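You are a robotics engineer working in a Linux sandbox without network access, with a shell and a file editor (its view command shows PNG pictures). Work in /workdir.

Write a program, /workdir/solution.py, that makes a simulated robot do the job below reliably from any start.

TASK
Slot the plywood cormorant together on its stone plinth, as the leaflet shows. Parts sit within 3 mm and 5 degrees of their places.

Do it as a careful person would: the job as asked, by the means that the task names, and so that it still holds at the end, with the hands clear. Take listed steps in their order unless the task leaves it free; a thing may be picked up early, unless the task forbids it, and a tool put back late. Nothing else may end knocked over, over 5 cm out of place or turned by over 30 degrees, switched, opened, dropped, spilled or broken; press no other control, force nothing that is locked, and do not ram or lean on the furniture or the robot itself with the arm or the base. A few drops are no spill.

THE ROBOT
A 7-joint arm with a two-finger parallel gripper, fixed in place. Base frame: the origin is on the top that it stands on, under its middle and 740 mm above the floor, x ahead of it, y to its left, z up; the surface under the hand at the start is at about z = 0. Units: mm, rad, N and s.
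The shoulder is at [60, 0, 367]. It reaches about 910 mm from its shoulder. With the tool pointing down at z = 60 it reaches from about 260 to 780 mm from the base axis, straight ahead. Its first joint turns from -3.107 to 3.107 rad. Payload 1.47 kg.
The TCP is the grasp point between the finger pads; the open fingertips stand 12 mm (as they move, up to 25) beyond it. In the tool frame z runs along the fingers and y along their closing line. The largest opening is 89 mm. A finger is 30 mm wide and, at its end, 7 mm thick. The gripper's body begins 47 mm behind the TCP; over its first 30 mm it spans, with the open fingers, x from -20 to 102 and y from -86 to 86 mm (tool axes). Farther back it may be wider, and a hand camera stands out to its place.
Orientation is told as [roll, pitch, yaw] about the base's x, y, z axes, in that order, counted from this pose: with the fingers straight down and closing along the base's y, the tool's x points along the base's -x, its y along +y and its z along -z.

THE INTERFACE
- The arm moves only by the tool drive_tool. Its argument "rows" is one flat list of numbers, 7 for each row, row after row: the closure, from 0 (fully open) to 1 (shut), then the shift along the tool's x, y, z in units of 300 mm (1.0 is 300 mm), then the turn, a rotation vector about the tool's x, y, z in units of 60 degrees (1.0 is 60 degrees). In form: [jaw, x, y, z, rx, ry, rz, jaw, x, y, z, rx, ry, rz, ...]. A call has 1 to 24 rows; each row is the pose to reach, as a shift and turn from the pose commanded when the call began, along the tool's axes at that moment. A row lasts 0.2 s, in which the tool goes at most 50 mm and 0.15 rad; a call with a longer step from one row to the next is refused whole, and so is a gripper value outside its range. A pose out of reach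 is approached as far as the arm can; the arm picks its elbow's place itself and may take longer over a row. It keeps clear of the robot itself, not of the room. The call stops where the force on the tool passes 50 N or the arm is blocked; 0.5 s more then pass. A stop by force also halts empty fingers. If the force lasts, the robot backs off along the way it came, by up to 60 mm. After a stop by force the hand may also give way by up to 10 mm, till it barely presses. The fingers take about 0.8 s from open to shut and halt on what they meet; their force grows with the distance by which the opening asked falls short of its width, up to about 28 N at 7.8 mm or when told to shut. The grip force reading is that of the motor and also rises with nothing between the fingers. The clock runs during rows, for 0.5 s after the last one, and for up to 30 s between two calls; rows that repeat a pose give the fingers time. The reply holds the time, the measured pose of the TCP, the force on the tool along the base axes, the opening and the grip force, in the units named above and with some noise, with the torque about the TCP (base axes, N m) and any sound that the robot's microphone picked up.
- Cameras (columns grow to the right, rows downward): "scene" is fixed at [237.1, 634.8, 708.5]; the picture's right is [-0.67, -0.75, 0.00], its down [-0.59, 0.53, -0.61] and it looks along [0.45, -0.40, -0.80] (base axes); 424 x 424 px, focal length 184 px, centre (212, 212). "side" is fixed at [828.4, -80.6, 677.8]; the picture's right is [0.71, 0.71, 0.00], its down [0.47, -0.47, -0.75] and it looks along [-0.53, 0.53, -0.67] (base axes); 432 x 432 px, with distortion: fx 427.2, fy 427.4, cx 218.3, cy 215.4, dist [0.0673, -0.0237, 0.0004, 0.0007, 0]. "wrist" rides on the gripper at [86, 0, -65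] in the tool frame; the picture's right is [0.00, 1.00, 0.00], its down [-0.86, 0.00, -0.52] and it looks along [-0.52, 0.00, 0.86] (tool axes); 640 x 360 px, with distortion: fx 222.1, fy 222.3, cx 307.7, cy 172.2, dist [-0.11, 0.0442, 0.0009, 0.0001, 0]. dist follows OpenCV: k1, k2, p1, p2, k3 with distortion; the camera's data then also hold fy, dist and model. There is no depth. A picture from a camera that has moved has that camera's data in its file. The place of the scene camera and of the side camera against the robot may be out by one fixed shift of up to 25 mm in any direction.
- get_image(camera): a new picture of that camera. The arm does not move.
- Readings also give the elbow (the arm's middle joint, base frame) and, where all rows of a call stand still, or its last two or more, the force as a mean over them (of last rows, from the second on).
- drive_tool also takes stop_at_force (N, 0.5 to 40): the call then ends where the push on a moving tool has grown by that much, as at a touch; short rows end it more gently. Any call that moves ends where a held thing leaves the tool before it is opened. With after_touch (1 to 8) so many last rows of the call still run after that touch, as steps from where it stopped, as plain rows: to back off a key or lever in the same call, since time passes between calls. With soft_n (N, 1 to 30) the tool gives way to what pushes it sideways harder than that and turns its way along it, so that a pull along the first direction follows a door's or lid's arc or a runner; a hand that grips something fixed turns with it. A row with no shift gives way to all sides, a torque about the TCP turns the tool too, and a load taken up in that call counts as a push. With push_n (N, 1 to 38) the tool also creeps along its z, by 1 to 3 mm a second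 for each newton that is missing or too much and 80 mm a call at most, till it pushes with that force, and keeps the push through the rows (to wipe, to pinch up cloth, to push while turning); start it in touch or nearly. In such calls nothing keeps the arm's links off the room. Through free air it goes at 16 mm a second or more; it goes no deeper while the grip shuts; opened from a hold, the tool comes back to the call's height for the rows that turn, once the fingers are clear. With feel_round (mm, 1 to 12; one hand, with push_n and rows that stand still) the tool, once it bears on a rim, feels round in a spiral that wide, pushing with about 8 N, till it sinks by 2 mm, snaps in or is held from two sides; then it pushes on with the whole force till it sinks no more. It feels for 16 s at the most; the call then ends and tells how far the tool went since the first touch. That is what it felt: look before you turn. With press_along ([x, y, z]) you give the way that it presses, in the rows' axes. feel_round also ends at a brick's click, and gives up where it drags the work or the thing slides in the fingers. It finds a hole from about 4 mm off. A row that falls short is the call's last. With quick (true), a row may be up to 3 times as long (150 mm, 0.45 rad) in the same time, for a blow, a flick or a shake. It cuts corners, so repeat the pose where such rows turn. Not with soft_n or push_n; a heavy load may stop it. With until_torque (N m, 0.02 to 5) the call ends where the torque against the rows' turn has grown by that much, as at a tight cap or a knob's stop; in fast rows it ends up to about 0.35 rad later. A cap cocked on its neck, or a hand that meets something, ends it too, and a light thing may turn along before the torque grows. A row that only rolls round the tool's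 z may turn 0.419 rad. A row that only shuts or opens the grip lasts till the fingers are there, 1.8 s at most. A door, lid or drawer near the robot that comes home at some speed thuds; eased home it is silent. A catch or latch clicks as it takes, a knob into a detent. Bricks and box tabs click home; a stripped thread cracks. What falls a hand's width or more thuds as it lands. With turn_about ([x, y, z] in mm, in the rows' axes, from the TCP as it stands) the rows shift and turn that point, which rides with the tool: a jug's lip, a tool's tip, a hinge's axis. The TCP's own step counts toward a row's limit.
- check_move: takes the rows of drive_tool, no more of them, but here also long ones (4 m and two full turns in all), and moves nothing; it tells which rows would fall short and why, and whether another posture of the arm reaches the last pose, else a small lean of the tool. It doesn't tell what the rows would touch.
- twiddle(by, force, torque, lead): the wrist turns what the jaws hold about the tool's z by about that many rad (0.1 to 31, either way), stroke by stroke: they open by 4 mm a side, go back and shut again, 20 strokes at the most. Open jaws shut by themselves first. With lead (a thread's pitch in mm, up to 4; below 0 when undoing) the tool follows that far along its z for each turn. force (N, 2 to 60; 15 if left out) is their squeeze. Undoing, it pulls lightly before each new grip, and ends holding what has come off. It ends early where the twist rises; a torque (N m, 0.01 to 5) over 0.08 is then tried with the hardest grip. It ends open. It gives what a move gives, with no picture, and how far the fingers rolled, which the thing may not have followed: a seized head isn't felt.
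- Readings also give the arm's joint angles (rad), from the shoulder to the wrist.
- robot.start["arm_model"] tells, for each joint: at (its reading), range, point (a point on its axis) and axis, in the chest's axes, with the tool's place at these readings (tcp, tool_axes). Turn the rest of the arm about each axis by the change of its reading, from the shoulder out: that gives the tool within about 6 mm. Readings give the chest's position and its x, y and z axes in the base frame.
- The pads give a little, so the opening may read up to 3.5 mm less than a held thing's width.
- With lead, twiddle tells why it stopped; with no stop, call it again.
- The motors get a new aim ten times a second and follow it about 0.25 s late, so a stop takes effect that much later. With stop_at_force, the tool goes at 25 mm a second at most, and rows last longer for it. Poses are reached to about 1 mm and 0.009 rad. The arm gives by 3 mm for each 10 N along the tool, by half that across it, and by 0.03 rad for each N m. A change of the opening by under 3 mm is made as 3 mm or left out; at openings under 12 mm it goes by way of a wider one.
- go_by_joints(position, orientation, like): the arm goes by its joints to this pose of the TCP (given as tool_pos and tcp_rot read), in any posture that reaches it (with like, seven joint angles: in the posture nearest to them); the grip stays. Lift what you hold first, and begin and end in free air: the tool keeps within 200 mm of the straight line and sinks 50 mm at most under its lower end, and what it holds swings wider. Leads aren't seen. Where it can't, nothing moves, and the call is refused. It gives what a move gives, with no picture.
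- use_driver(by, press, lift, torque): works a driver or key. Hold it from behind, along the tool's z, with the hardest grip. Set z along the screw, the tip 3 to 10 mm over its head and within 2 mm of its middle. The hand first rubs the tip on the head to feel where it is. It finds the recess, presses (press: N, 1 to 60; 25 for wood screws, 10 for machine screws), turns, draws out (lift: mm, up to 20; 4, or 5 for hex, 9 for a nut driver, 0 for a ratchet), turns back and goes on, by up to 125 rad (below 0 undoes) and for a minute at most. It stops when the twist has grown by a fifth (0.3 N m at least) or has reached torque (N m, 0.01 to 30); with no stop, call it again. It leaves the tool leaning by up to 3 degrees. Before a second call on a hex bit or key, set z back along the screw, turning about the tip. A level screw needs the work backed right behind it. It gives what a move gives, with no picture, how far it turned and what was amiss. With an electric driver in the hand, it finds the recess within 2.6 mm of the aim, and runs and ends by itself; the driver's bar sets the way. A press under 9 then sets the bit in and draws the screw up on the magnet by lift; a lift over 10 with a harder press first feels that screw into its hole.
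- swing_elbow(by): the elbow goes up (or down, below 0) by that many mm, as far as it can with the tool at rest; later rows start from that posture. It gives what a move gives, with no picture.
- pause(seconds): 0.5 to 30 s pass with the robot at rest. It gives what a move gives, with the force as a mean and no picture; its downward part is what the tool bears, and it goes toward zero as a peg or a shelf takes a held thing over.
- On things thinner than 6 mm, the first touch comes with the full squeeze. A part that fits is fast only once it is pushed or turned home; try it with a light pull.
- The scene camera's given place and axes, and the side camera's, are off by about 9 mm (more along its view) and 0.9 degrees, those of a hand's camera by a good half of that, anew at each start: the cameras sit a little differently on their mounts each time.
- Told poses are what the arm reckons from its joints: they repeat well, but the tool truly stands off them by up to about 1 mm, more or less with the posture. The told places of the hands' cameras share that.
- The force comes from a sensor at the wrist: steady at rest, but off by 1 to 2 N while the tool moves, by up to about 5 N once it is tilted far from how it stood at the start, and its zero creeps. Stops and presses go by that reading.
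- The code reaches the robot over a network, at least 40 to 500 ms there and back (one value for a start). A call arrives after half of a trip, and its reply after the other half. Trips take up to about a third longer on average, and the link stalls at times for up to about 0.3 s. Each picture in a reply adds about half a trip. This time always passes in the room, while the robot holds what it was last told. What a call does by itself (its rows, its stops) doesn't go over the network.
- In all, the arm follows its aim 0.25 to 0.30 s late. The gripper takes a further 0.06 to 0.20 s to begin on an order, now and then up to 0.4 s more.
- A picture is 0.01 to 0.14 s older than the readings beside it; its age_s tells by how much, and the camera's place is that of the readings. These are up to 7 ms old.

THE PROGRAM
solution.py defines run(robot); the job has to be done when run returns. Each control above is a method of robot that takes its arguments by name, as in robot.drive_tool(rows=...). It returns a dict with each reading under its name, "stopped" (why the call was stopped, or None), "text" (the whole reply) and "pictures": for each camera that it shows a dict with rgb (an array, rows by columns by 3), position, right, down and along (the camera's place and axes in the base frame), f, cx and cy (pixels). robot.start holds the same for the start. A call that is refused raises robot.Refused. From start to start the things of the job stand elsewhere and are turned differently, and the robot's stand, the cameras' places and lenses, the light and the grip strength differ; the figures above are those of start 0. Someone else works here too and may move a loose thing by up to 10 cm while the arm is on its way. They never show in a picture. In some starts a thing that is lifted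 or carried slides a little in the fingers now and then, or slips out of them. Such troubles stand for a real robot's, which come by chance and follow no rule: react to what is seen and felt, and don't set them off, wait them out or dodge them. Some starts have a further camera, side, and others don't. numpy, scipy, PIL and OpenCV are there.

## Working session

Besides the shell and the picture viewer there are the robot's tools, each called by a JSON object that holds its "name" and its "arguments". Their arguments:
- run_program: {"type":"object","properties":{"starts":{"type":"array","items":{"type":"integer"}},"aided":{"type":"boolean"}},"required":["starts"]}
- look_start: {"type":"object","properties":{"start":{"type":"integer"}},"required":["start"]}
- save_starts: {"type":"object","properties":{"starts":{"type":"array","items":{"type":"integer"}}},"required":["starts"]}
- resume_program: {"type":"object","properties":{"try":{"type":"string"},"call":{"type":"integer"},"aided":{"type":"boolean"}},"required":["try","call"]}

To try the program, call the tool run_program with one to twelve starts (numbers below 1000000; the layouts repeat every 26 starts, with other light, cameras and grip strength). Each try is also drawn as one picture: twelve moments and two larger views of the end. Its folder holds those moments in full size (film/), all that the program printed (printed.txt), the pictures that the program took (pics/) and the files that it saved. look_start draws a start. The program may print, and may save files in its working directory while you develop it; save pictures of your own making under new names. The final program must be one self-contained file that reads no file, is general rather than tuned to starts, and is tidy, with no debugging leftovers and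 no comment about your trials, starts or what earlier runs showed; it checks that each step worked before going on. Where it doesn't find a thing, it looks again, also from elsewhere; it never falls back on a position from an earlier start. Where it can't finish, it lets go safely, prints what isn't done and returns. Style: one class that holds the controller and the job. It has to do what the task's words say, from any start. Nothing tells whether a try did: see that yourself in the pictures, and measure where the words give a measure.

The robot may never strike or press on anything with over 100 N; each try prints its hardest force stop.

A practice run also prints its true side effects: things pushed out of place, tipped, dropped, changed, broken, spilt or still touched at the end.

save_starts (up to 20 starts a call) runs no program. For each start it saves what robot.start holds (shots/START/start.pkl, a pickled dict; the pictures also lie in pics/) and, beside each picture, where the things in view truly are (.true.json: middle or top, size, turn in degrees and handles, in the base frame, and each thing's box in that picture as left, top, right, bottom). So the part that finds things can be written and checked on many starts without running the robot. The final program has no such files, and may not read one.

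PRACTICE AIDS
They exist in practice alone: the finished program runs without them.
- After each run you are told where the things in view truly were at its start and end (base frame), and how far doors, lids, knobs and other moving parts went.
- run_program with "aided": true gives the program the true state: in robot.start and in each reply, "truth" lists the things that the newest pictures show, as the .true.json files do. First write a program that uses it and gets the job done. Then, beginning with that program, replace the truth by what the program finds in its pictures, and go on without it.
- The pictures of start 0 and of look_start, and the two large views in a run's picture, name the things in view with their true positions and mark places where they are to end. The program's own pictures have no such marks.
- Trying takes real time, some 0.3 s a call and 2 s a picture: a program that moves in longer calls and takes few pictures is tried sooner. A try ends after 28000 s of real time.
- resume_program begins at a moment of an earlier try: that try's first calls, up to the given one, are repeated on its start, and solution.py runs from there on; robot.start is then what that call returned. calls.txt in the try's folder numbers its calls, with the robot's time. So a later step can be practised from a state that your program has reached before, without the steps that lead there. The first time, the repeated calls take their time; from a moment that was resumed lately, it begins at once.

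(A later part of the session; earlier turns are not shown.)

```bash
cd /workdir; cat src/e_job.py
```

```text
    # ---- finding things ----

    def tour(self, poses):
        """Takes a picture from each of the poses that can be reached."""
        for pose in poses:
            if self.travel(pose, STROKE):
                yield self.look()

    def overview(self):
        """Looks over the table from high up until the plinth shows. Gives that picture."""
        for azimuth, pitch in itertools.product((25, -20, 70), (-25, -5)):
            self.rise(410)
            pose = shift(60 * X) @ turn(Z, azimuth) @ shift((400, 0, 430)) @ turn(Y, pitch) @ turn(X, 180)
            self.swing(pose, self.solve(pose))
            view = self.look()
            score, plinth = self.spot_plinth([view], self.camera(view)[:3, 3])
            if score > 0.6:
                self.poses['plinth'] = plinth
                return view
        raise RuntimeError('the plinth is not to be seen')

    def sweep(self, middle):
        """Pictures of the board from above its four quarters, from slightly different places each time."""
        views = []
        for x, y in np.array(((-180, -80), (180, -80), (180, 80), (-180, 80))) + self.random.uniform(-20, 20, (4, 2)):
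            over = [middle @ shift((x * inset, y, 260)) @ turn(Z, yaw * np.sign(y)) @ turn(X, 180)
                    for inset in (1, 0.5) for yaw in (90, -90)]
            views += itertools.islice(self.tour(over), 1)
        if len(views) < 3:
            self.rise(self.tool()[2, 3] + 80)
            raise RuntimeError('there is no way to look over the board')
        return views

    def explore(self):
        """Finds the plinth, calibrates the hand's camera on it, and finds the board, the parts and their racks."""
        views = [self.overview()]
        self.balance_white(views[0])
        plinth = self.poses['plinth']
        self.walls = [plinth @ turn(Z, side) @ shift(195 * Y) for side in (0, 180)]
        azimuth = np.degrees(np.arctan2(plinth[1, 3], plinth[0, 3] - 60))
        views += self.tour(viewpoint(apply(plinth, 30 * Z), distance, azimuth + yaw, pitch, roll)
                           for distance, yaw, pitch, roll in ((320, 135, 0, 0), (300, 90, 10, 20), (290, 45, -20, 0),
                                                              (310, -45, 0, -20), (290, -90, -20, 0),
                                                              (310, -135, 10, 0)))
        views += self.sweep(plinth)
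        poses, support = self.fit(['plinth'], views, (10, 10, 3, 0, 0, 5), (10, 6, 3, 1.5), mount=(6, 6, 6, 1, 1, 1))
        if support < 0.75:
            raise RuntimeError('the plinth could not be measured')
        self.poses.update(poses)
        self.ground, board = poses['plinth'][2, 3], self.spot_board(views)
        for name in PARTS:
            self.seek(name, views, [plan_grid(board, *BOARD[:2], 4)], 0.3, 0.5)
        if 'body' not in self.poses:
            raise RuntimeError('the body was not found')
        behind = apply(inv(board), self.poses['body'][:3, 3])[1] > 0
        self.walls = [board @ turn(Z, 0 if behind else 180) @ shift((BOARD[1] + 10) * Y)]
        self.racks = {name: self.poses[name] for name in PARTS if name in self.poses and self.standing(self.poses[name])}
        self.board, self.headroom = shift((self.ground - board[2, 3]) * Z) @ board, 0

    def survey(self):
        """Finds the sculpture and all loose parts anew."""
        self.doubt, self.headroom = True, 190
        views = self.sweep(self.board)
        known, (_, spotted) = self.poses['plinth'], self.spot_plinth(views, self.board[:3, 3])
        fits = []
        for pose in (known, spotted, spotted @ turn(Z, 180)):
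            self.poses.update(self.carried(self.stack('plinth'), pose))
            poses, _ = self.fit(['plinth'], views, (5, 5, 1, 0, 0, 3), (12, 6, 3, 1.5))
            self.poses.update(self.carried(self.stack('plinth'), poses['plinth']))
            poses, support = self.fit(self.stack('plinth'), views, (1, 1, 1, 0, 0, 1))
            fits.append((support + 0.1 * (pose is known), poses['plinth']))
        self.poses.update(self.carried(self.stack('plinth'), max(fits, key=rating)[1]))
        if not self.measure_sculpture(views):
            self.poses.update(self.carried(self.stack('plinth'), known))
            raise RuntimeError('the sculpture was not found')
        areas = [plan_grid(self.board, BOARD[0] + margin, BOARD[1] + margin, 5) for margin in (10, 200)]
        for name in PARTS[len(self.built):]:
            self.seek(name, views, areas, 0.02, 0.5)
        self.doubt, self.headroom = False, 0

    def seek(self, name, views, areas, least, sure):
        """Tells whether a loose part shows with the least support, and corrects or forgets its pose.

        Until its support is sure, the grids of places in areas are searched one after another.
        """
        found = [(least, None)] + ([self.measure(name, self.poses[name], views)] if name in self.poses else [])
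        for area, standing in itertools.product(areas, (True, False)):
            if max(map(rating, found)) < sure:
                found += [self.measure(name, pose, views) for pose in self.search(name, views, area, standing)]
        support, pose = max(found, key=rating)
        if pose is not None and support < sure:
            centre = shift(SOLIDS[name].centre)
            rolled = [pose @ centre @ turn(Y, roll) @ inv(centre) for roll in range(20, 360, 20)]
            support, pose = max(found + [self.measure(name, guess, views) for guess in rolled], key=rating)
        if pose is not None:
            self.poses[name] = pose
        return pose is not None

    def standing(self, pose):
        return tilt(pose) < 12 and abs(pose[2, 3] - self.ground) < 2

    def measure(self, name, guess, views):
        """Corrects a guess at a loose part's pose. Gives how well the pictures bear it out, and the pose."""
        def rate(pose, spread, bonus):
            self.poses[name] = pose
            poses, support = self.fit([name], views, spread, pivot=pose @ shift(SOLIDS[name].centre))
            self.poses.update(poses)
            return support + bonus - self.blemish(name, views), self.poses.pop(name)

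        results = [rate(guess, (4, 4, 4, 5, 5, 5), 0)]
        if tilt(guess) < 12 and abs(guess[2, 3] - self.ground) < 5:
            support, pose = rate(shift((*guess[:2, 3], self.ground)) @ turn(Z, heading(guess)), (5, 5, 0.5, 0, 0, 5), 0.15)
            if self.standing(pose):
                results.append((support, shift((self.ground - pose[2, 3]) * Z) @ pose))
        return max(results, key=rating)

    def close_looks(self, name):
        """Takes pictures of a thing from nearby: from four sides, and then squarely at its faces."""
        pose, obstacles = self.poses[name], self.obstacles()
        target = apply(pose, SOLIDS[name].centre)
        facing = heading(pose @ turn(Z, 90)) if not lying(pose) else heading(pose)
        for slant, yaws in ((0.6, [facing + 45 + 90 * k for k in range(4)]), (0.95, [facing, facing + 180])):
            while yaws:
                yaw = min(yaws, key=lambda yaw: abs(wrap(np.radians(yaw - heading(self.tool())))))
                yaws.remove(yaw)
                poses = (leaned_out(viewpoint(target, distance, yaw, slant=slant), target, lean)
                         for lean in (0, 15, 30) for distance in range(190, 300, 25))
                roomy = (pose for pose in poses
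                         if self.clearance(pose, STROKE, obstacles, 23) > 22 and self.strain([pose]) < 3)
                yield from itertools.islice(self.tour(roomy), 1)

    def locate(self, name):
        """Measures a loose part from nearby; one that may have moved gets all the looks and a search."""
        if name not in self.poses:
            self.doubt = True
            raise RuntimeError(f'the {name} part was not found')
        views, place = [], apply(self.poses[name], SOLIDS[name].centre)
        for view in self.close_looks(name):
            views.append(view)
            if len(views) > 1 and name not in self.handled:
                known = self.poses[name]
                support, pose = self.measure(name, known, views)
                if support > 0.5 and self.standing(pose) and difference(pose, self.racks.get(name, pose))[0] < 5:
                    self.poses[name] = self.racks[name] = pose
                    return
                self.poses[name] = known
        if len(views) < 2 or not self.seek(name, views, [plan_grid(shift(place), 90, 90, 4)], 0.3, 1):
            self.decoys.append((name, place))
            self.doubt = True
            raise RuntimeError(f'the {name} part is not where it seemed to be')

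    # ---- the sculpture ----

    def stack(self, base):
        """A thing and all that has been built onto it."""
        return [base] + [name for part in self.built if JOINTS[part].base == base for name in self.stack(part)]

    def carried(self, names, pose):
        """The poses of things when the first goes to that pose and the rest go along."""
        return {name: pose @ inv(self.poses[names[0]]) @ self.poses[name] for name in names}

    def seat(self, name):
        return self.poses[JOINTS[name].base] @ JOINTS[name].seat

    def measure_sculpture(self, views):
        """Corrects the sculpture's place, and its lean in the joints. Tells whether the pictures show it there.

        A body that has left the plinth no longer counts as built, nor what was on it.
        """
        for names in (self.stack('plinth'), ['plinth']):
            poses, support = self.fit(names, views, (5, 5, 1, 0, 0, 3))
            if support > 0.5:
                break
        else:
            return False
        self.poses.update(self.carried(self.stack('plinth'), poses['plinth']))
        if 'body' in self.built:
            fits = (self.fit(self.stack('body'), views, (0.5, 0.3, 0.5, 1, 0.5, 0.3), (3, 1.5)),
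                    self.fit(self.stack('body'), views, (2, 1, 2, 2, 4, 1), (12, 6, 3, 1.5)))
            poses, support = max(fits, key=lambda fit: fit[1] - 0.05 * cant(fit[0]['body']))
            if support > 0.3:
                self.poses.update(poses)
            elif self.doubt:
                del self.built[1:]
            else:
                return False
        self.level('plinth', self.ground)
        if 'body' in self.built:
            self.level('body', self.seat('body')[2, 3] + 30 * np.radians(cant(self.poses['body'])))
        return True

    def level(self, base, height):
        """Corrects the known height of a thing and of all that it bears."""
        self.poses.update(self.carried(self.stack(base), shift((height - self.poses[base][2, 3]) * Z) @ self.poses[base]))

    def cocked(self):
        return 'body' in self.built and cant(self.poses['body']) > 1.7

    def press_body(self):
        """Presses the body home with the shut fingers, over the middle of its foot."""
        body, obstacles = self.poses['body'], self.obstacles()
        points = apply(inv(body), np.vstack([apply(self.poses[name], SOLIDS[name].cloud) for name in self.stack('body')]))
        points = points[(abs(points[:, 0]) < 15) & (abs(points[:, 1]) < 25)]
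        top = apply(body, points[points[:, 2].argmax()])
        poses = [shift(top + 10 * Z) @ turn(Z, heading(body) + yaw) @ DOWN @ shift(-fingertip(6) * Z)
                 for yaw in range(0, 360, 90)]
        pose = min(poses, key=lambda pose: self.strain([pose]) + self.crowding([pose], 6, obstacles))
        if self.travel(pose, 6):
            self.lower(pose[2, 3] - 16, 12)
            self.drive(shift(40 * Z) @ pose, 10)
        self.doubt = True

    def seated(self, name, views):
        """Whether the pictures show a part to sit in its seat, or None if they do not show it near there."""
        seat, centre = self.seat(name), shift(SOLIDS[name].centre)
        self.poses[name] = seat
        poses, support = self.fit([name], views, (2, 2, 3, 2, 2, 2), pivot=seat @ centre)
        distance, angle = difference(seat @ centre, poses[name] @ centre)
        return bool(distance < 2.5 and angle < 4.5) if support > 0.4 else None

    def inspect(self, name):
        """Tells whether a part is seen to sit in its seat, and counts it as built if so.

        If the second wing has displaced the first, both are taken up again.
        """
        views = []
        for view in self.close_looks(name):
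            views.append(view)
            if len(views) > 1 and self.measure_sculpture(views) and self.seated(name, views):
                self.built.append(name)
                if name == 'wing2' and self.seated('wing1', views) is False:
                    del self.built[-2:]
                return True
        return False

    # ---- choosing a grip ----

    def strain(self, poses):
        """A cost for nearing the wrist's or the elbow's limit at these poses; infinite if one is out of reach."""
        postures = [self.solve(pose) for pose in poses]
        if any(joints is None for joints in postures):
            return np.inf
        elbow, wrist = np.array(postures)[:, [3, 6]].T
        return 10 * max(0, 0.7 - elbow.min()) + 8 * max(0, abs(wrist).max() - 2.5) + 0.3 * np.ptp(wrist)

    def crowding(self, poses, opening, obstacles):
        """A cost for the hand's nearness to things at these poses; infinite if it would touch one."""
        gap = 5
        for pose in poses:
            gap = self.clearance(pose, opening, obstacles, gap)
            if gap < 0.5:
                return np.inf
        return 2 * (5 - gap)

    def exit(self, name, pose, obstacles):
        """The shifts by which a part leaves its place: straight up, or first out from under an overhang."""
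        points = apply(pose, SOLIDS[name].cloud[::3])
        ways = [[45 * Z]] + [[lift * Z, lift * Z + aside, 45 * Z + aside]
                             for distance, lift, yaw in itertools.product((25, 50, 80), (25, 14), range(0, 360, 45))
                             for aside in [apply(turn(Z, yaw), distance * X)]]
        for shifts in ways:
            corners = [shift(offset) for offset in (14 * Z, *shifts, shifts[-1] + 110 * Z)]
            if all(np.isinf(obstacles.query(apply(step, points), distance_upper_bound=3)[0]).all()
                   for start, end in zip(corners, corners[1:]) for step in path(start, end, 4)):
                return shifts
        return ways[0]

    def berths(self, grip, opening, seats, play, obstacles, trials):
        """Tries the seats that seem roomiest for a grip.

        Yields the cost, the seat, and by how much, up to the play, the hand has to stop short of it.
        """
        costs = slant_cost(seats @ grip) + 0.15 * tilt(seats)
        seats, costs = seats[costs < np.inf], costs[costs < np.inf]
        balls = np.einsum('nij,bj->nbi', (seats @ grip)[:, :3], np.insert(HAND_BALLS[:, :3], 3, 1, axis=1))
        room = (obstacles.query(balls, distance_upper_bound=110)[0] - HAND_BALLS[:, 3]).min(1, initial=25)
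        stretch = np.maximum(abs(norm(balls[:, -1] - SHOULDER, axis=1) - 480) - 130, 0)
< truncated lines 279-281 >
...p := self.clearance(shift(rise * Z) @ place, opening, obstacles.data, 2)) < 1.8:
                rise += 2 - gap
            if rise <= play:
                stations = [shift(height * Z) @ place for height in (rise + 5, 30, 50, 70, 95)]
                cost = costs[index] + 0.3 * rise + self.crowding(stations, opening, obstacles.data)
                if cost < np.inf and (strain := self.strain([place, shift(50 * Z) @ place])) < np.inf:
                    yield cost + strain, seats[index], rise

    def plan(self, name, grips, seats, joint):
        """A good way to take a part to one of the seats, or None."""
        pose, others, seats = self.poses[name], cKDTree(self.obstacles(name)), np.reshape(seats, (-1, 4, 4))
        around, shifts = np.vstack([others.data, apply(pose, SOLIDS[name].cloud)]), self.exit(name, pose, others)
        best, limit = None, np.inf
        for cost, grip, opening in sorted(((cost + slant_cost(pose @ grip), grip, opening)
                                           for cost, grip, opening in grips), key=rating):
            if cost >= limit:
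                break
            cost += slant_cost(seats[::1 + len(seats) // 200] @ grip).min(initial=np.inf) / 2
            pick = shift(2 * (opening > 20) * Z) @ pose @ grip
            ready = pick @ shift(-45 * Z)
            if cost < limit:
                cost += sum(8 * kinship(grip, miss) for miss in self.misses)
                cost += self.crowding([pick, pick @ shift(-20 * Z), ready, shift(50 * Z) @ ready], opening, around)
            if cost < limit:
                leaving = [shift(offset) @ pick for offset in (3 * Z, 15 * Z, *shifts, shifts[-1] + 45 * Z)]
                cost += self.crowding(leaving, max(6, opening - 12), others.data)
            if cost < limit:
                cost += self.strain([pick, ready, shift(45 * Z) @ pick])
            for extra, seat, rise in self.berths(grip, opening, seats, joint.play, others, 12) if cost < limit else ():
                stations = (pick, ready, seat @ grip, shift(50 * Z) @ seat @ grip)
                if cost + extra < limit and all(self.posture(station) is not None for station in stations):
                    limit = cost + extra - 0.3
                    best = SimpleNamespace(grip=grip, opening=opening, exit=shifts, seat=seat, rise=rise, joint=joint)
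        return best

    def free_seats(self, name, attitudes):
        """Poses on the board with room for a part, in these attitudes turned every way about the vertical.

        The body is too large for the bare patches and may lie on empty racks.
        """
        shape, obstacles, seats = SOLIDS[name], self.obstacles(name), []
        level = self.board @ shift(RAIL_HEIGHT * (name == 'body') * Z)
        low = cKDTree(obstacles[(obstacles[:, 2] > level[2, 3] + 3) & (obstacles[:, 2] < 130), :2])
        places = plan_grid(level, BOARD[0] - 20, BOARD[1] - 25, 25).reshape(-1, 3)
        for yaw, attitude in itertools.product(range(0, 360, 20), attitudes):
            pose = turn(Z, yaw) @ frame(attitude[:3, :3]) @ shift(-shape.centre)
            points = apply(pose, shape.cloud)
            spread = places[:, None] + points[::len(points) // 60]
            free = np.isinf(low.query(spread[..., :2], distance_upper_bound=12)[0]).all(1)
            seats += [shift(place - points[:, 2].min() * Z) @ pose for place in places[free]]
        return np.reshape(seats, (-1, 4, 4))

    def stands(self, name, least=-1):
        """Seats in which a part stands upright, or with its z rising by more than least, each lot with its joint.

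        They lie in the empty racks and, for the low parts, on the bare board.
        """
        def empty(rack):
            return all(norm(apply(pose, SOLIDS[other].centre)[:2] - rack[:2, 3]) > 35
                       for other, pose in self.poses.items() if other != name)

        poses = [stance for stance in stances(name) if stance[2, 2] > min(least, 0.99)]
        racks = [rack @ shift(np.mean(RAIL_ENDS[other]) * X) for other, rack in self.racks.items()
                 if other == name or name != 'body']
        racked = [rack @ turn(Z, flip) @ pose for rack in filter(empty, racks) for flip in (0, 180) for pose in poses]
        free = self.free_seats(name, [pose for pose in poses if name in RIB_SLOTS and tilt(pose) < 35])
        return [(np.reshape(racked, (-1, 4, 4)), INTO_RACK), (free, ONTO_FOOT)]

    def handy_seats(self, name, grips, stands):
        """Flat poses on the board from which a part can be taken to one of the stands."""
        flat = shift((self.ground + 3) * Z) @ turn(X, np.copysign(90, self.poses[name][2, 1]))
        flat = shift(self.board[:3, 3] * (1, 1, 0)) @ flat
        seats, others, found = self.free_seats(name, [flat]), cKDTree(self.obstacles(name)), []
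        cloud = apply(flat, SOLIDS[name].cloud)
        for cost, grip, opening in sorted(grips, key=lambda grip: grip[0] + slant_cost(flat @ grip[1])):
            if len(found) > 60 or slant_cost(flat @ grip) == np.inf:
                break
            if self.clearance(shift(2 * Z) @ flat @ grip, opening, cloud, 1) > 0.7:
                onward = (berth for stand, joint in stands
                          for berth in self.berths(grip, opening, stand, joint.play, others, 6))
                if next(onward, None):
                    found += [seat for _, seat, _ in self.berths(grip, opening, seats, 4, others, 12)]
        return found

    # ---- handling ----

    def pick(self, name, way):
        """Takes a part and lifts it clear. The grip counts as a miss until it has served."""
        pose, least = self.poses[name] @ way.grip, max(3, way.opening - 20)
        self.misses.append(way.grip)
        if not self.travel(pose @ shift(-45 * Z), way.opening):
            raise RuntimeError(f'there is no way to the {name} part')
        self.handled.add(name)
        self.settle(pose @ shift(-28 * Z))
        if not self.drive(pose, 4, stop_at_force=5) and difference(self.tool(), pose)[0] > 4:
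            self.release(way.opening)
            raise RuntimeError(f'the fingers met something beside the {name} part')
        for opening in (least - 3, 0) if least > 12 else (0,):
            self.set_fingers(opening)
            if not least < self.now['width'] < way.opening - 3:
                self.release(way.opening)
                raise RuntimeError(f'the fingers missed the {name} part')
        error = inv(self.tool()) @ pose
        self.held, self.grip = name, way.grip @ shift(-error[:3, 3] * (1, 0, 1))
        *via, goal = (shift(offset) @ self.tool() for offset in way.exit)
        self.move(goal, 5, via=via, stop_at_force=15)

    def release(self, opening):
        """Lets go and draws the fingers back."""
        self.held = None
        self.set_fingers(opening)
        self.drive(self.tool() @ shift(-45 * Z), 12)

    def lower(self, height, push):
        """Goes down to a height. After a touch the hand gives way, which leads it toward a slot's middle."""
        above = self.tool()
        for turn_number in range(4):
            start = self.tool()
            if self.drive(shift((height - start[2, 3]) * Z) @ start, 1.5, stop_at_force=push):
                return
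            sunk, strayed = (start - self.tool())[2, 3], norm((above - self.tool())[:2, 3])
            if self.tool()[2, 3] < height + 2 or turn_number and sunk < 0.5 or strayed > 5:
                return

    def peck(self, way, offset):
        """Lifts the held part a little, shifts it to an offset from its seat and lowers it.

        Tells whether it was free to shift. It is never drawn far up, since a wedged part would lift the work.
        """
        home, lifted = way.seat @ shift(offset) @ self.grip, shift(3 * Z) @ self.tool()
        free = self.drive(shift((lifted - home)[2, 3] * Z) @ home, 0.6, via=[lifted], stop_at_force=4)
        self.lower(home[2, 3] + way.rise, way.joint.push)
        return free

    def insert(self, way):
        """Feels the held part into its seat and lets go. Tells whether it did.

        It keeps hold of a part that meets no slot of the sculpture at all, or that has slid far in the fingers.
        """
        joint, home, aim, stops, resisted = way.joint, way.seat @ self.grip, np.zeros(3), [], 0
        self.settle(shift((joint.entry + 7) * Z) @ home)
        self.lower(home[2, 3] + way.rise - (joint is ONTO_FOOT), joint.push)
        for pecks_left in range(12 if joint.leeway.size else 0, 0, -1):
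            offset = apply(inv(way.seat), (way.seat + self.tool() - home)[:3, 3])
            stops.append(((self.tool() - home)[2, 3], offset if dipped(joint, offset[2]) else aim))
            (deepest, best), (highest, _) = min(stops, key=rating), max(stops, key=rating)
            slid = max(0, highest - joint.entry)
            wedged = joint.base in PARTS and len(stops) > 1 and 4 < stops[-2][0] - stops[-1][0] < 10
            if deepest - slid < max(joint.play, way.rise + 1.5) or wedged or resisted > 2:
                break
            outside = joint.base != 'board' and deepest > joint.entry - 4 and not resisted
            if outside and (pecks_left == 1 or slid > 14 or norm((offset - aim)[:2]) > 5):
                self.grip = shift(slid * Z) @ self.grip
                return False
            aim = likeliest_offset(stops, joint) if pecks_left > 1 else best * (1, 1, 0)
            resisted += not self.peck(way, aim)
        self.release(way.opening)
        return True

    def carry(self, way):
        if not self.travel(shift((way.joint.entry + 20) * Z) @ way.seat @ self.grip, 0):
            raise RuntimeError(f'there is no way to carry the {self.held} part')

    def aim(self, name, way):
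        """Corrects the sculpture's place across a part's slot by a picture. Tells whether it shows there."""
        base, seat = way.joint.base, self.seat(name)
        names = ['orange', 'yellow', 'red'] if base == 'orange' else self.stack(base)
        poses, support = self.fit(names, [self.look()], (0, 2, 0, 0, 0, 0.5 * (base == 'plinth')), pivot=seat)
        if support > 0.18:
            self.poses.update(poses)
            way.seat = self.seat(name) @ inv(seat) @ way.seat
        return support > 0.18

    def fit_in(self, name, way):
        """Slots the held part into the sculpture."""
        self.carry(way)
        hover = self.tool()
        if not self.aim(name, way):
            self.doubt = True
            raise RuntimeError('the sculpture is not where it was')
        if not self.insert(way):
            self.move(hover, 5, stop_at_force=15)
            raise RuntimeError(f'the {name} part does not go in')

    def measure_grip(self):
        """Corrects the place of a part that is held by its rim, at its lowest point, by a picture."""
        name, tips = self.held, self.tool() @ shift(fingertip(self.now['width']) * Z)
        poses, support = self.fit([name], [self.look()], (3, 0.5, 3, 1.5, 6, 1.5), (16, 8, 4, 2), pivot=tips)
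        if support > 0.35:
            expected, seen = (apply(pose, SOLIDS[name].rim) for pose in (self.poses[name], poses[name]))
            foot = expected[:, 2] < expected[:, 2].min() + RAIL_HEIGHT
            self.grip = inv(shift((seen - expected)[foot].mean(0)) @ self.poses[name]) @ self.tool()

    def set_down(self, way):
        self.carry(way)
        if way.joint is INTO_RACK and way.opening > 20:
            self.measure_grip()
        self.insert(way)

    def put_back(self):
        """Stands the held part in an empty rack or, failing that, sets it down wherever it can."""
        name, opening = self.held, min(self.now['width'] + 10, STROKE)
        self.drive(shift(20 * Z) @ self.tool(), 5, stop_at_force=15)
        for seats, joint in (*self.stands(name), (self.free_seats(name, [self.poses[name]]), ONTO_FACE)):
            way = self.held and self.plan(name, [(0, self.grip, opening)], seats, joint)
            if way:
                self.attempt(self.set_down, way)
        if self.held:
            self.lower(self.ground, ONTO_FACE.push)
            self.release(opening)
            self.doubt = True

    def transfer(self, name, grips, seats, joint):
        """Moves a part to one of the seats, if there is a way. Tells whether there was."""
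        way = self.plan(name, grips, seats, joint)
        if way:
            self.pick(name, way)
            self.set_down(way)
            self.misses.clear()
        return bool(way)

    def rescue(self, name):
        """Brings a part that cannot be fitted from where it is one step on: onto its foot, or to a better place."""
        pose, grips = self.poses[name], [*face_grips(name), *edge_grips(name)]
        stands = self.stands(name)[::-1] if lying(pose) else self.stands(name, pose[2, 2] + 0.2)
        if not (any(self.transfer(name, grips, *stand) for stand in stands)
                or self.transfer(name, grips, self.handy_seats(name, grips, self.stands(name)), ONTO_FACE)
                or self.transfer(name, grips, self.free_seats(name, [pose]), ONTO_FACE)):
            raise RuntimeError(f'the {name} part cannot be taken from where it is')

    # ---- the job ----

    def install(self, name):
        """One step toward bringing a part to its seat."""
        centre = SOLIDS[name].centre
        if name in self.poses and norm(apply(self.poses[name] - self.seat(name), centre)) < 10 and self.inspect(name):
            return
        self.locate(name)
        seats = [self.seat(name) @ flip for flip in flips(name)]
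        way = self.plan(name, top_grips(name), seats, JOINTS[name])
        if not way:
            self.rescue(name)
            return
        self.pick(name, way)
        self.misses.clear()
        self.fit_in(name, way)
        if not self.inspect(name):
            raise RuntimeError(f'the {name} part does not sit in its place')

    def let_go(self):
        """Frees the fingers after a setback."""
        if self.held:
            self.put_back()
        elif self.opening == 0:
            self.release(min(self.now['width'] + 14, STROKE))

    def step(self):
        self.let_go()
        if self.board is None:
            self.explore()
        if self.doubt:
            self.survey()
        if self.cocked():
            self.press_body()
        else:
            self.install(PARTS[len(self.built)])

    def attempt(self, action, *arguments):
        try:
            action(*arguments)
        except (RuntimeError, self.robot.Refused) as setback:
            print(f'Setback: {setback}.')

    def build(self):
        steps = Counter()
        while len(self.built) < len(PARTS) and steps[len(self.built)] < 24:
            steps[len(self.built)] += 1
            self.attempt(self.step)
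        self.attempt(self.let_go)
        self.attempt(self.rise, 330)
        missing = PARTS[len(self.built):]
        print(f'Not done: {", ".join(missing)}.' if missing else 'The cormorant is complete.')


def run(robot):
    Cormorant(robot).build()
```

```bash
cd /workdir; sed -n 270,290p src/e_job.py; cat dev/h.py; cat dev/drop.py; ls dev runs | head -150
```

```text
        """Tries the seats that seem roomiest for a grip.

        Yields the cost, the seat, and by how much, up to the play, the hand has to stop short of it.
        """
        costs = slant_cost(seats @ grip) + 0.15 * tilt(seats)
        seats, costs = seats[costs < np.inf], costs[costs < np.inf]
        balls = np.einsum('nij,bj->nbi', (seats @ grip)[:, :3], np.insert(HAND_BALLS[:, :3], 3, 1, axis=1))
        room = (obstacles.query(balls, distance_upper_bound=110)[0] - HAND_BALLS[:, 3]).min(1, initial=25)
        stretch = np.maximum(abs(norm(balls[:, -1] - SHOULDER, axis=1) - 480) - 130, 0)
        for index in np.argsort(costs - 0.4 * room + 0.1 * stretch + self.random.uniform(0, 3, len(seats)))[:trials]:
            place, rise = seats[index] @ grip, 0
            while rise <= play and (gap := self.clearance(shift(rise * Z) @ place, opening, obstacles.data, 2)) < 1.8:
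                rise += 2 - gap
            if rise <= play:
                stations = [shift(height * Z) @ place for height in (rise + 5, 30, 50, 70, 95)]
                cost = costs[index] + 0.3 * rise + self.crowding(stations, opening, obstacles.data)
                if cost < np.inf and (strain := self.strain([place, shift(50 * Z) @ place])) < np.inf:
                    yield cost + strain, seats[index], rise

    def plan(self, name, grips, seats, joint):
        """A good way to take a part to one of the seats, or None."""
import pickle,time,traceback
np.set_printoptions(precision=1,suppress=True,linewidth=200)
def six(T): return np.r_[T[:3,3],np.degrees(rotation_vector(T))]
class Dev(Cormorant):
    log=[]; tag=''; truth=[]; full=[]
    def say(s,*a):
        s.full.append('%.0f '%s.now['t']+' '.join(str(x) for x in a))
    def look(s):
        r=s.robot; got=[]
        s.robot=SimpleNamespace(get_image=lambda camera:(got.append(r.get_image(camera=camera)),got[0])[1])
        try: v=super().look()
        finally: s.robot=r
        d=got[0]; s.truth=d.get('truth') or []; s.watch(); v.n=len(s.log)
        st=dict(poses={k:p.copy() for k,p in s.poses.items()},racks=dict(s.racks),built=list(s.built),held=s.held,grip=s.grip,mount=s.mount.copy(),white=s.white,ground=s.ground,board=s.board,walls=s.walls,headroom=s.headroom)
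        s.log.append((s.tag,s.truth,{k:x for k,x in s.now.items() if k not in('pictures','truth')},dict(d['pictures']['wrist']),st)); return v
    last={}
    def watch(s):
        for t in s.truth:
            if 'size' not in t or 'centre' not in t: continue
            if t['name'] in('stone plinth','sculpture board'):
                o=s.last.get(t['name'])
                if o and norm(np.subtract(o['centre'],t['centre']))>2.5: s.say('MOVED',t['name'],o['centre'],t['centre'],o['yaw'],t['yaw']); print(s.full[-1])
                s.last[t['name']]=t
    def off(s,n,T=None):
        T=s.poses[n] if T is None else T; b=SOLIDS[n].box; c=apply(T,b.mean(0)); z=b[1]-b[0]
        ts=[t for t in s.now.get('truth') or s.truth if 'size' in t and 'centre' in t and abs(t['size'][0]-z[0])<1.6 and abs(t['size'][2]-z[2])<.9]
        P=s.last.get('stone plinth')
        if not ts or not P: return '?'
        t=min(ts,key=lambda t:norm(t['centre']-c)); d=P['centre']-apply(s.poses['plinth'],15*Z)
        return '%s tilt %s'%(T[:3,:3].T@(t['centre']-c-d),t['tilt'])
    def fit(s,names,views,spread,*a,**k):
        p,sup=super().fit(names,views,spread,*a,**k); n=names[0]; c=shift(SOLIDS[n].centre)
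        s.say('   fit',n,len(names),[v.n for v in views] if len(views)<5 else len(views),six(inv(s.poses[n]@c)@p[n]@c),'%.2f'%sup); return p,sup
    def survey(s):
        s.tag='survey'; s.say('survey'); super().survey(); s.say('mount',s.mount,'ground %.1f'%s.ground,'missing',[n for n in PARTS if n not in s.poses])
    def explore(s):
        s.tag='explore'; super().explore(); s.say('mount',s.mount,'ground %.1f'%s.ground,'missing',[n for n in PARTS if n not in s.poses])
    def locate(s,n):
        s.tag='loc_'+n; super().locate(n); s.say('located',n,s.off(n),'est tilt %.0f lean %.0f'%(tilt(s.poses[n]),np.degrees(np.arcsin(abs(s.poses[n][2,1])))),apply(inv(s.board)@s.poses[n],SOLIDS[n].centre))
    def inspect(s,n):
        s.tag='insp_'+n; ok=super().inspect(n); s.say('INSPECT',n,ok,s.off(n,s.seat(n))); s.story+=[n+'.']*(ok and n in s.troubled); return ok
    troubled=set()
    def plan(s,n,*a,**k):
        t=time.process_time(); w=super().plan(n,*a,**k); s.say('plan',n,w and 'rise %.1f %s'%(w.rise,six(w.grip@DOWN)),'cpu %.1f'%(time.process_time()-t)); return w
    def pick(s,n,w):
        s.tag='pick_'+n
        if s.joint: s.story.append('%s>%s%.0f'%('face' if w.opening<=20 else 'edge','rack' if s.joint is INTO_RACK else 'foot' if s.joint is ONTO_FOOT else 'board',tilt(w.seat))); s.say('TRANSFER',n,s.story[-1],'tilts %.0f %.0f'%(180-tilt(s.poses[n]@w.grip),180-tilt(w.seat@w.grip)),'open %.0f'%w.opening,'exit',w.exit[-1]); s.joint=None
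        super().pick(n,w); s.tag='held_'+n; s.say('picked',n,s.now['width'],s.off(n))
    home=None
    def lower(s,z,push):
        super().lower(z,push)
        if s.home is not None and s.held:
            h=(s.tool()-s.home)[2,3]; e=inv(s.aimed)@s.tool()@inv(s.grip); s.say('peck %.1f'%h,'rise %.1f'%s.rose,'at',e[:2,3],s.off(s.held),s.note); s.note=''; s.n+=1
    def peck(s,*a):
        s.jams+=[1]; free=super().peck(*a)
        if not free: s.full[-1]+=' R'
        return free
    def insert(s,w):
        seat,j=w.seat,w.joint
        s.aimed=seat; s.home=seat@s.grip; s.rose=w.rise; s.note=''; s.n=0
        if j.base=='board': s.look()
        try: return super().insert(w)
        finally:
            s.home=None
            if s.n>3: s.story.append('p%d'%s.n)
    def measure_grip(s):
        a=s.off(s.held); super().measure_grip(); s.say('regrip',a,'->',s.off(s.held,s.tool()@inv(s.grip))); s.poses[s.held]=s.tool()@inv(s.grip)
    def press_body(s): s.say('PRESS',np.degrees(s.poses['body'][2,0])); s.story.append('PRESS'); super().press_body()
    def take(s,r):
        if r.get('sound'): s.say('sound',r['sound'])
        if r['stopped'] and norm(r['ft_force'])>20 or '50 N' in (r['stopped'] or ''): s.say('HARD',r['stopped'][:90],r['ft_force'],s.tag); s.story.append('HARD')
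        if r['stopped'] and 'force' not in r['stopped'] and 'push' not in r['stopped']: s.say('stopped',r['stopped'][:80])
        super().take(r)
    def drive(s,g,step,via=(),**k):
        ok=super().drive(g,step,via,**k)
        if not ok and k.get('stop_at_force',99)>12: s.say('STOP',s.now['stopped'],s.now['ft_force'],six(inv(s.tool())@g),s.now['joint angles'])
        return ok
    jams=[]
    def swing(s,g,q):
        t=s.now['t']; q0=s.now['joint angles']
        if not super().swing(g,q): s.say('REFUSED',q0,q); s.story.append('REFUSED'); return False
        s.say('   swing dq %.2f t %.1f err %.2f'%(abs(q-q0).max(),s.now['t']-t,abs(q-s.now['joint angles']).max()),np.array(difference(g,s.tool()))); return True
    def posture(s,p,like=None):
        q=super().posture(p,like)
        if q is None and s.solve(p,like) is not None: s.say('   barred',p[:3,3])
        return q
    def route(s,g,o):
        r=super().route(g,o)
        if r is None: s.say('no route',s.tool()[:3,3],g[:3,3])
        return r
    def attempt(s,f,*a):
        try: f(*a)
        except (RuntimeError,s.robot.Refused) as e: s.say('SETBACK',e); s.story.append('!'+str(e).replace('the ','')[:34])
    story=[]; cap=2300
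    def step(s):
        if s.now['t']>s.cap and not s.held: raise TimeoutError('cap')
        super().step()
    def transfer(s,n,g,seats,j):
        s.joint=j; s.seats=seats; ok=super().transfer(n,g,seats,j); s.joint=None; return ok
    joint=None
HARNESS=[Dev]
def run(robot):
    j=HARNESS[-1](robot); t=time.time()
    try: j.build()
    except TimeoutError: print('CAP',j.built[-1:])
    except Exception: traceback.print_exc()
    finally:
        print(' '.join(j.story)); print('t',j.now['t'],'pics',len(j.log),'real %.0f cpu %.0f'%(time.time()-t,time.process_time()),'jams',len(j.jams))
        open('full.txt','w').write('\n'.join(j.full)+'\n'); pickle.dump(j.log,open('log.pkl','wb'))
class Drop(Dev):
    dropping=None
    def drive(s,goal,step,via=(),**k):
        if s.held not in s.plans or not len(via): return super().drive(goal,step,via=via,**k)
        d=s.plans.pop(s.held); c=[s.tool(),*via,goal]; P=[p for a,b in zip(c,c[1:]) for p in path(a,b,step)]
        i=int(np.clip(d*len(P),0,len(P)-1))
        if i>15: super().drive(P[i-12],step,via=P[:i-12]); P=P[i-11:]; i=11
        P=[s.tool()] if d<0 else P[:i+3]
        rows=[(1 if j<i else .8,*e[:3,3]/300,*rotation_vector(e)*3/np.pi) for j,e in enumerate(inv(s.tool())@np.array(P+P[-1:]*2))]
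        n,s.held=s.held,None; s.take(s.robot.drive_tool(rows=np.ravel(rows).tolist())); del s.poses[n]; s.doubt=True; s.troubled.add(n)
        s.say('DROP',n,'%.2f'%d,s.tool()[:3,3]); raise RuntimeError('DROP '+n)
    def build(s):
        rng=np.random.default_rng(int(abs(sum(s.now['joint angles']))*1e4+s.now['pictures']['wrist']['rgb'].sum()))
        s.plans={n:rng.uniform(0,1) for n in (rng.choice(list(RIB_SLOTS)),rng.choice(PARTS))}; super().build()
HARNESS.append(Drop)
dev:
base.py
build.py
cal.pkl
cal0.py
cal1.py
col.py
collect.py
colours.pkl
d1.py
d10.py
d11.py
d2.py
d3.py
d4.py
d5.py
d6.py
d7.py
d8.py
d9.py
data.py
drop.py
e1.py
e2.py
e3.py
e4.py
e5.py
e6.py
e7.py
e8.py
ed.py
ex.py
ex2.py
faces.py
fin.py
gold.pkl
h.py
lg.sh
lib.py
oc.py
off.py
p1.py
p2.py
p3.py
pk.py
pk2.py
probe.py
probe2.py
probe3.py
q1.py
q2.py
q3.py
q4.py
q5.py
q6.py
q7.py
shapes.py
sheet.py
sl.py
slides.py
survey.py
t1.py
t2.py
t3.py
t4.py
t5.py
t6.py
t7.py
t8.py
tr.py
v1.py
v2.py
vis.py
x2.npy

runs:
002_start1
004_start2
005_start2
006_start2
007_start2
008_start0
009_start1
009_start10
009_start4
009_start7
010_start1
010_start10
010_start7
011_start3
011_start8
012_start0
012_start11
012_start15
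012_start17
012_start21
012_start5
012_start6
012_start9
013_start1
014_start1
014_start10
014_start4
014_start7
015_start1
015_start10
015_start13
015_start16
015_start19
015_start7
016_start11
016_start12
016_start14
016_start15
016_start2
016_start3
016_start5
016_start6
016_start8
016_start9
017_start0
017_start1
017_start17
017_start2
017_start20
017_start4
017_start6
017_start9
018_start0
019_start11
019_start12
019_start14
019_start15
019_start18
019_start21
019_start22
019_start23
019_start24
019_start3
019_start5
019_start8
020_start10
020_start13
020_start14
020_start15
020_start16
020_start17
020_start2
020_start20
020_start24
```

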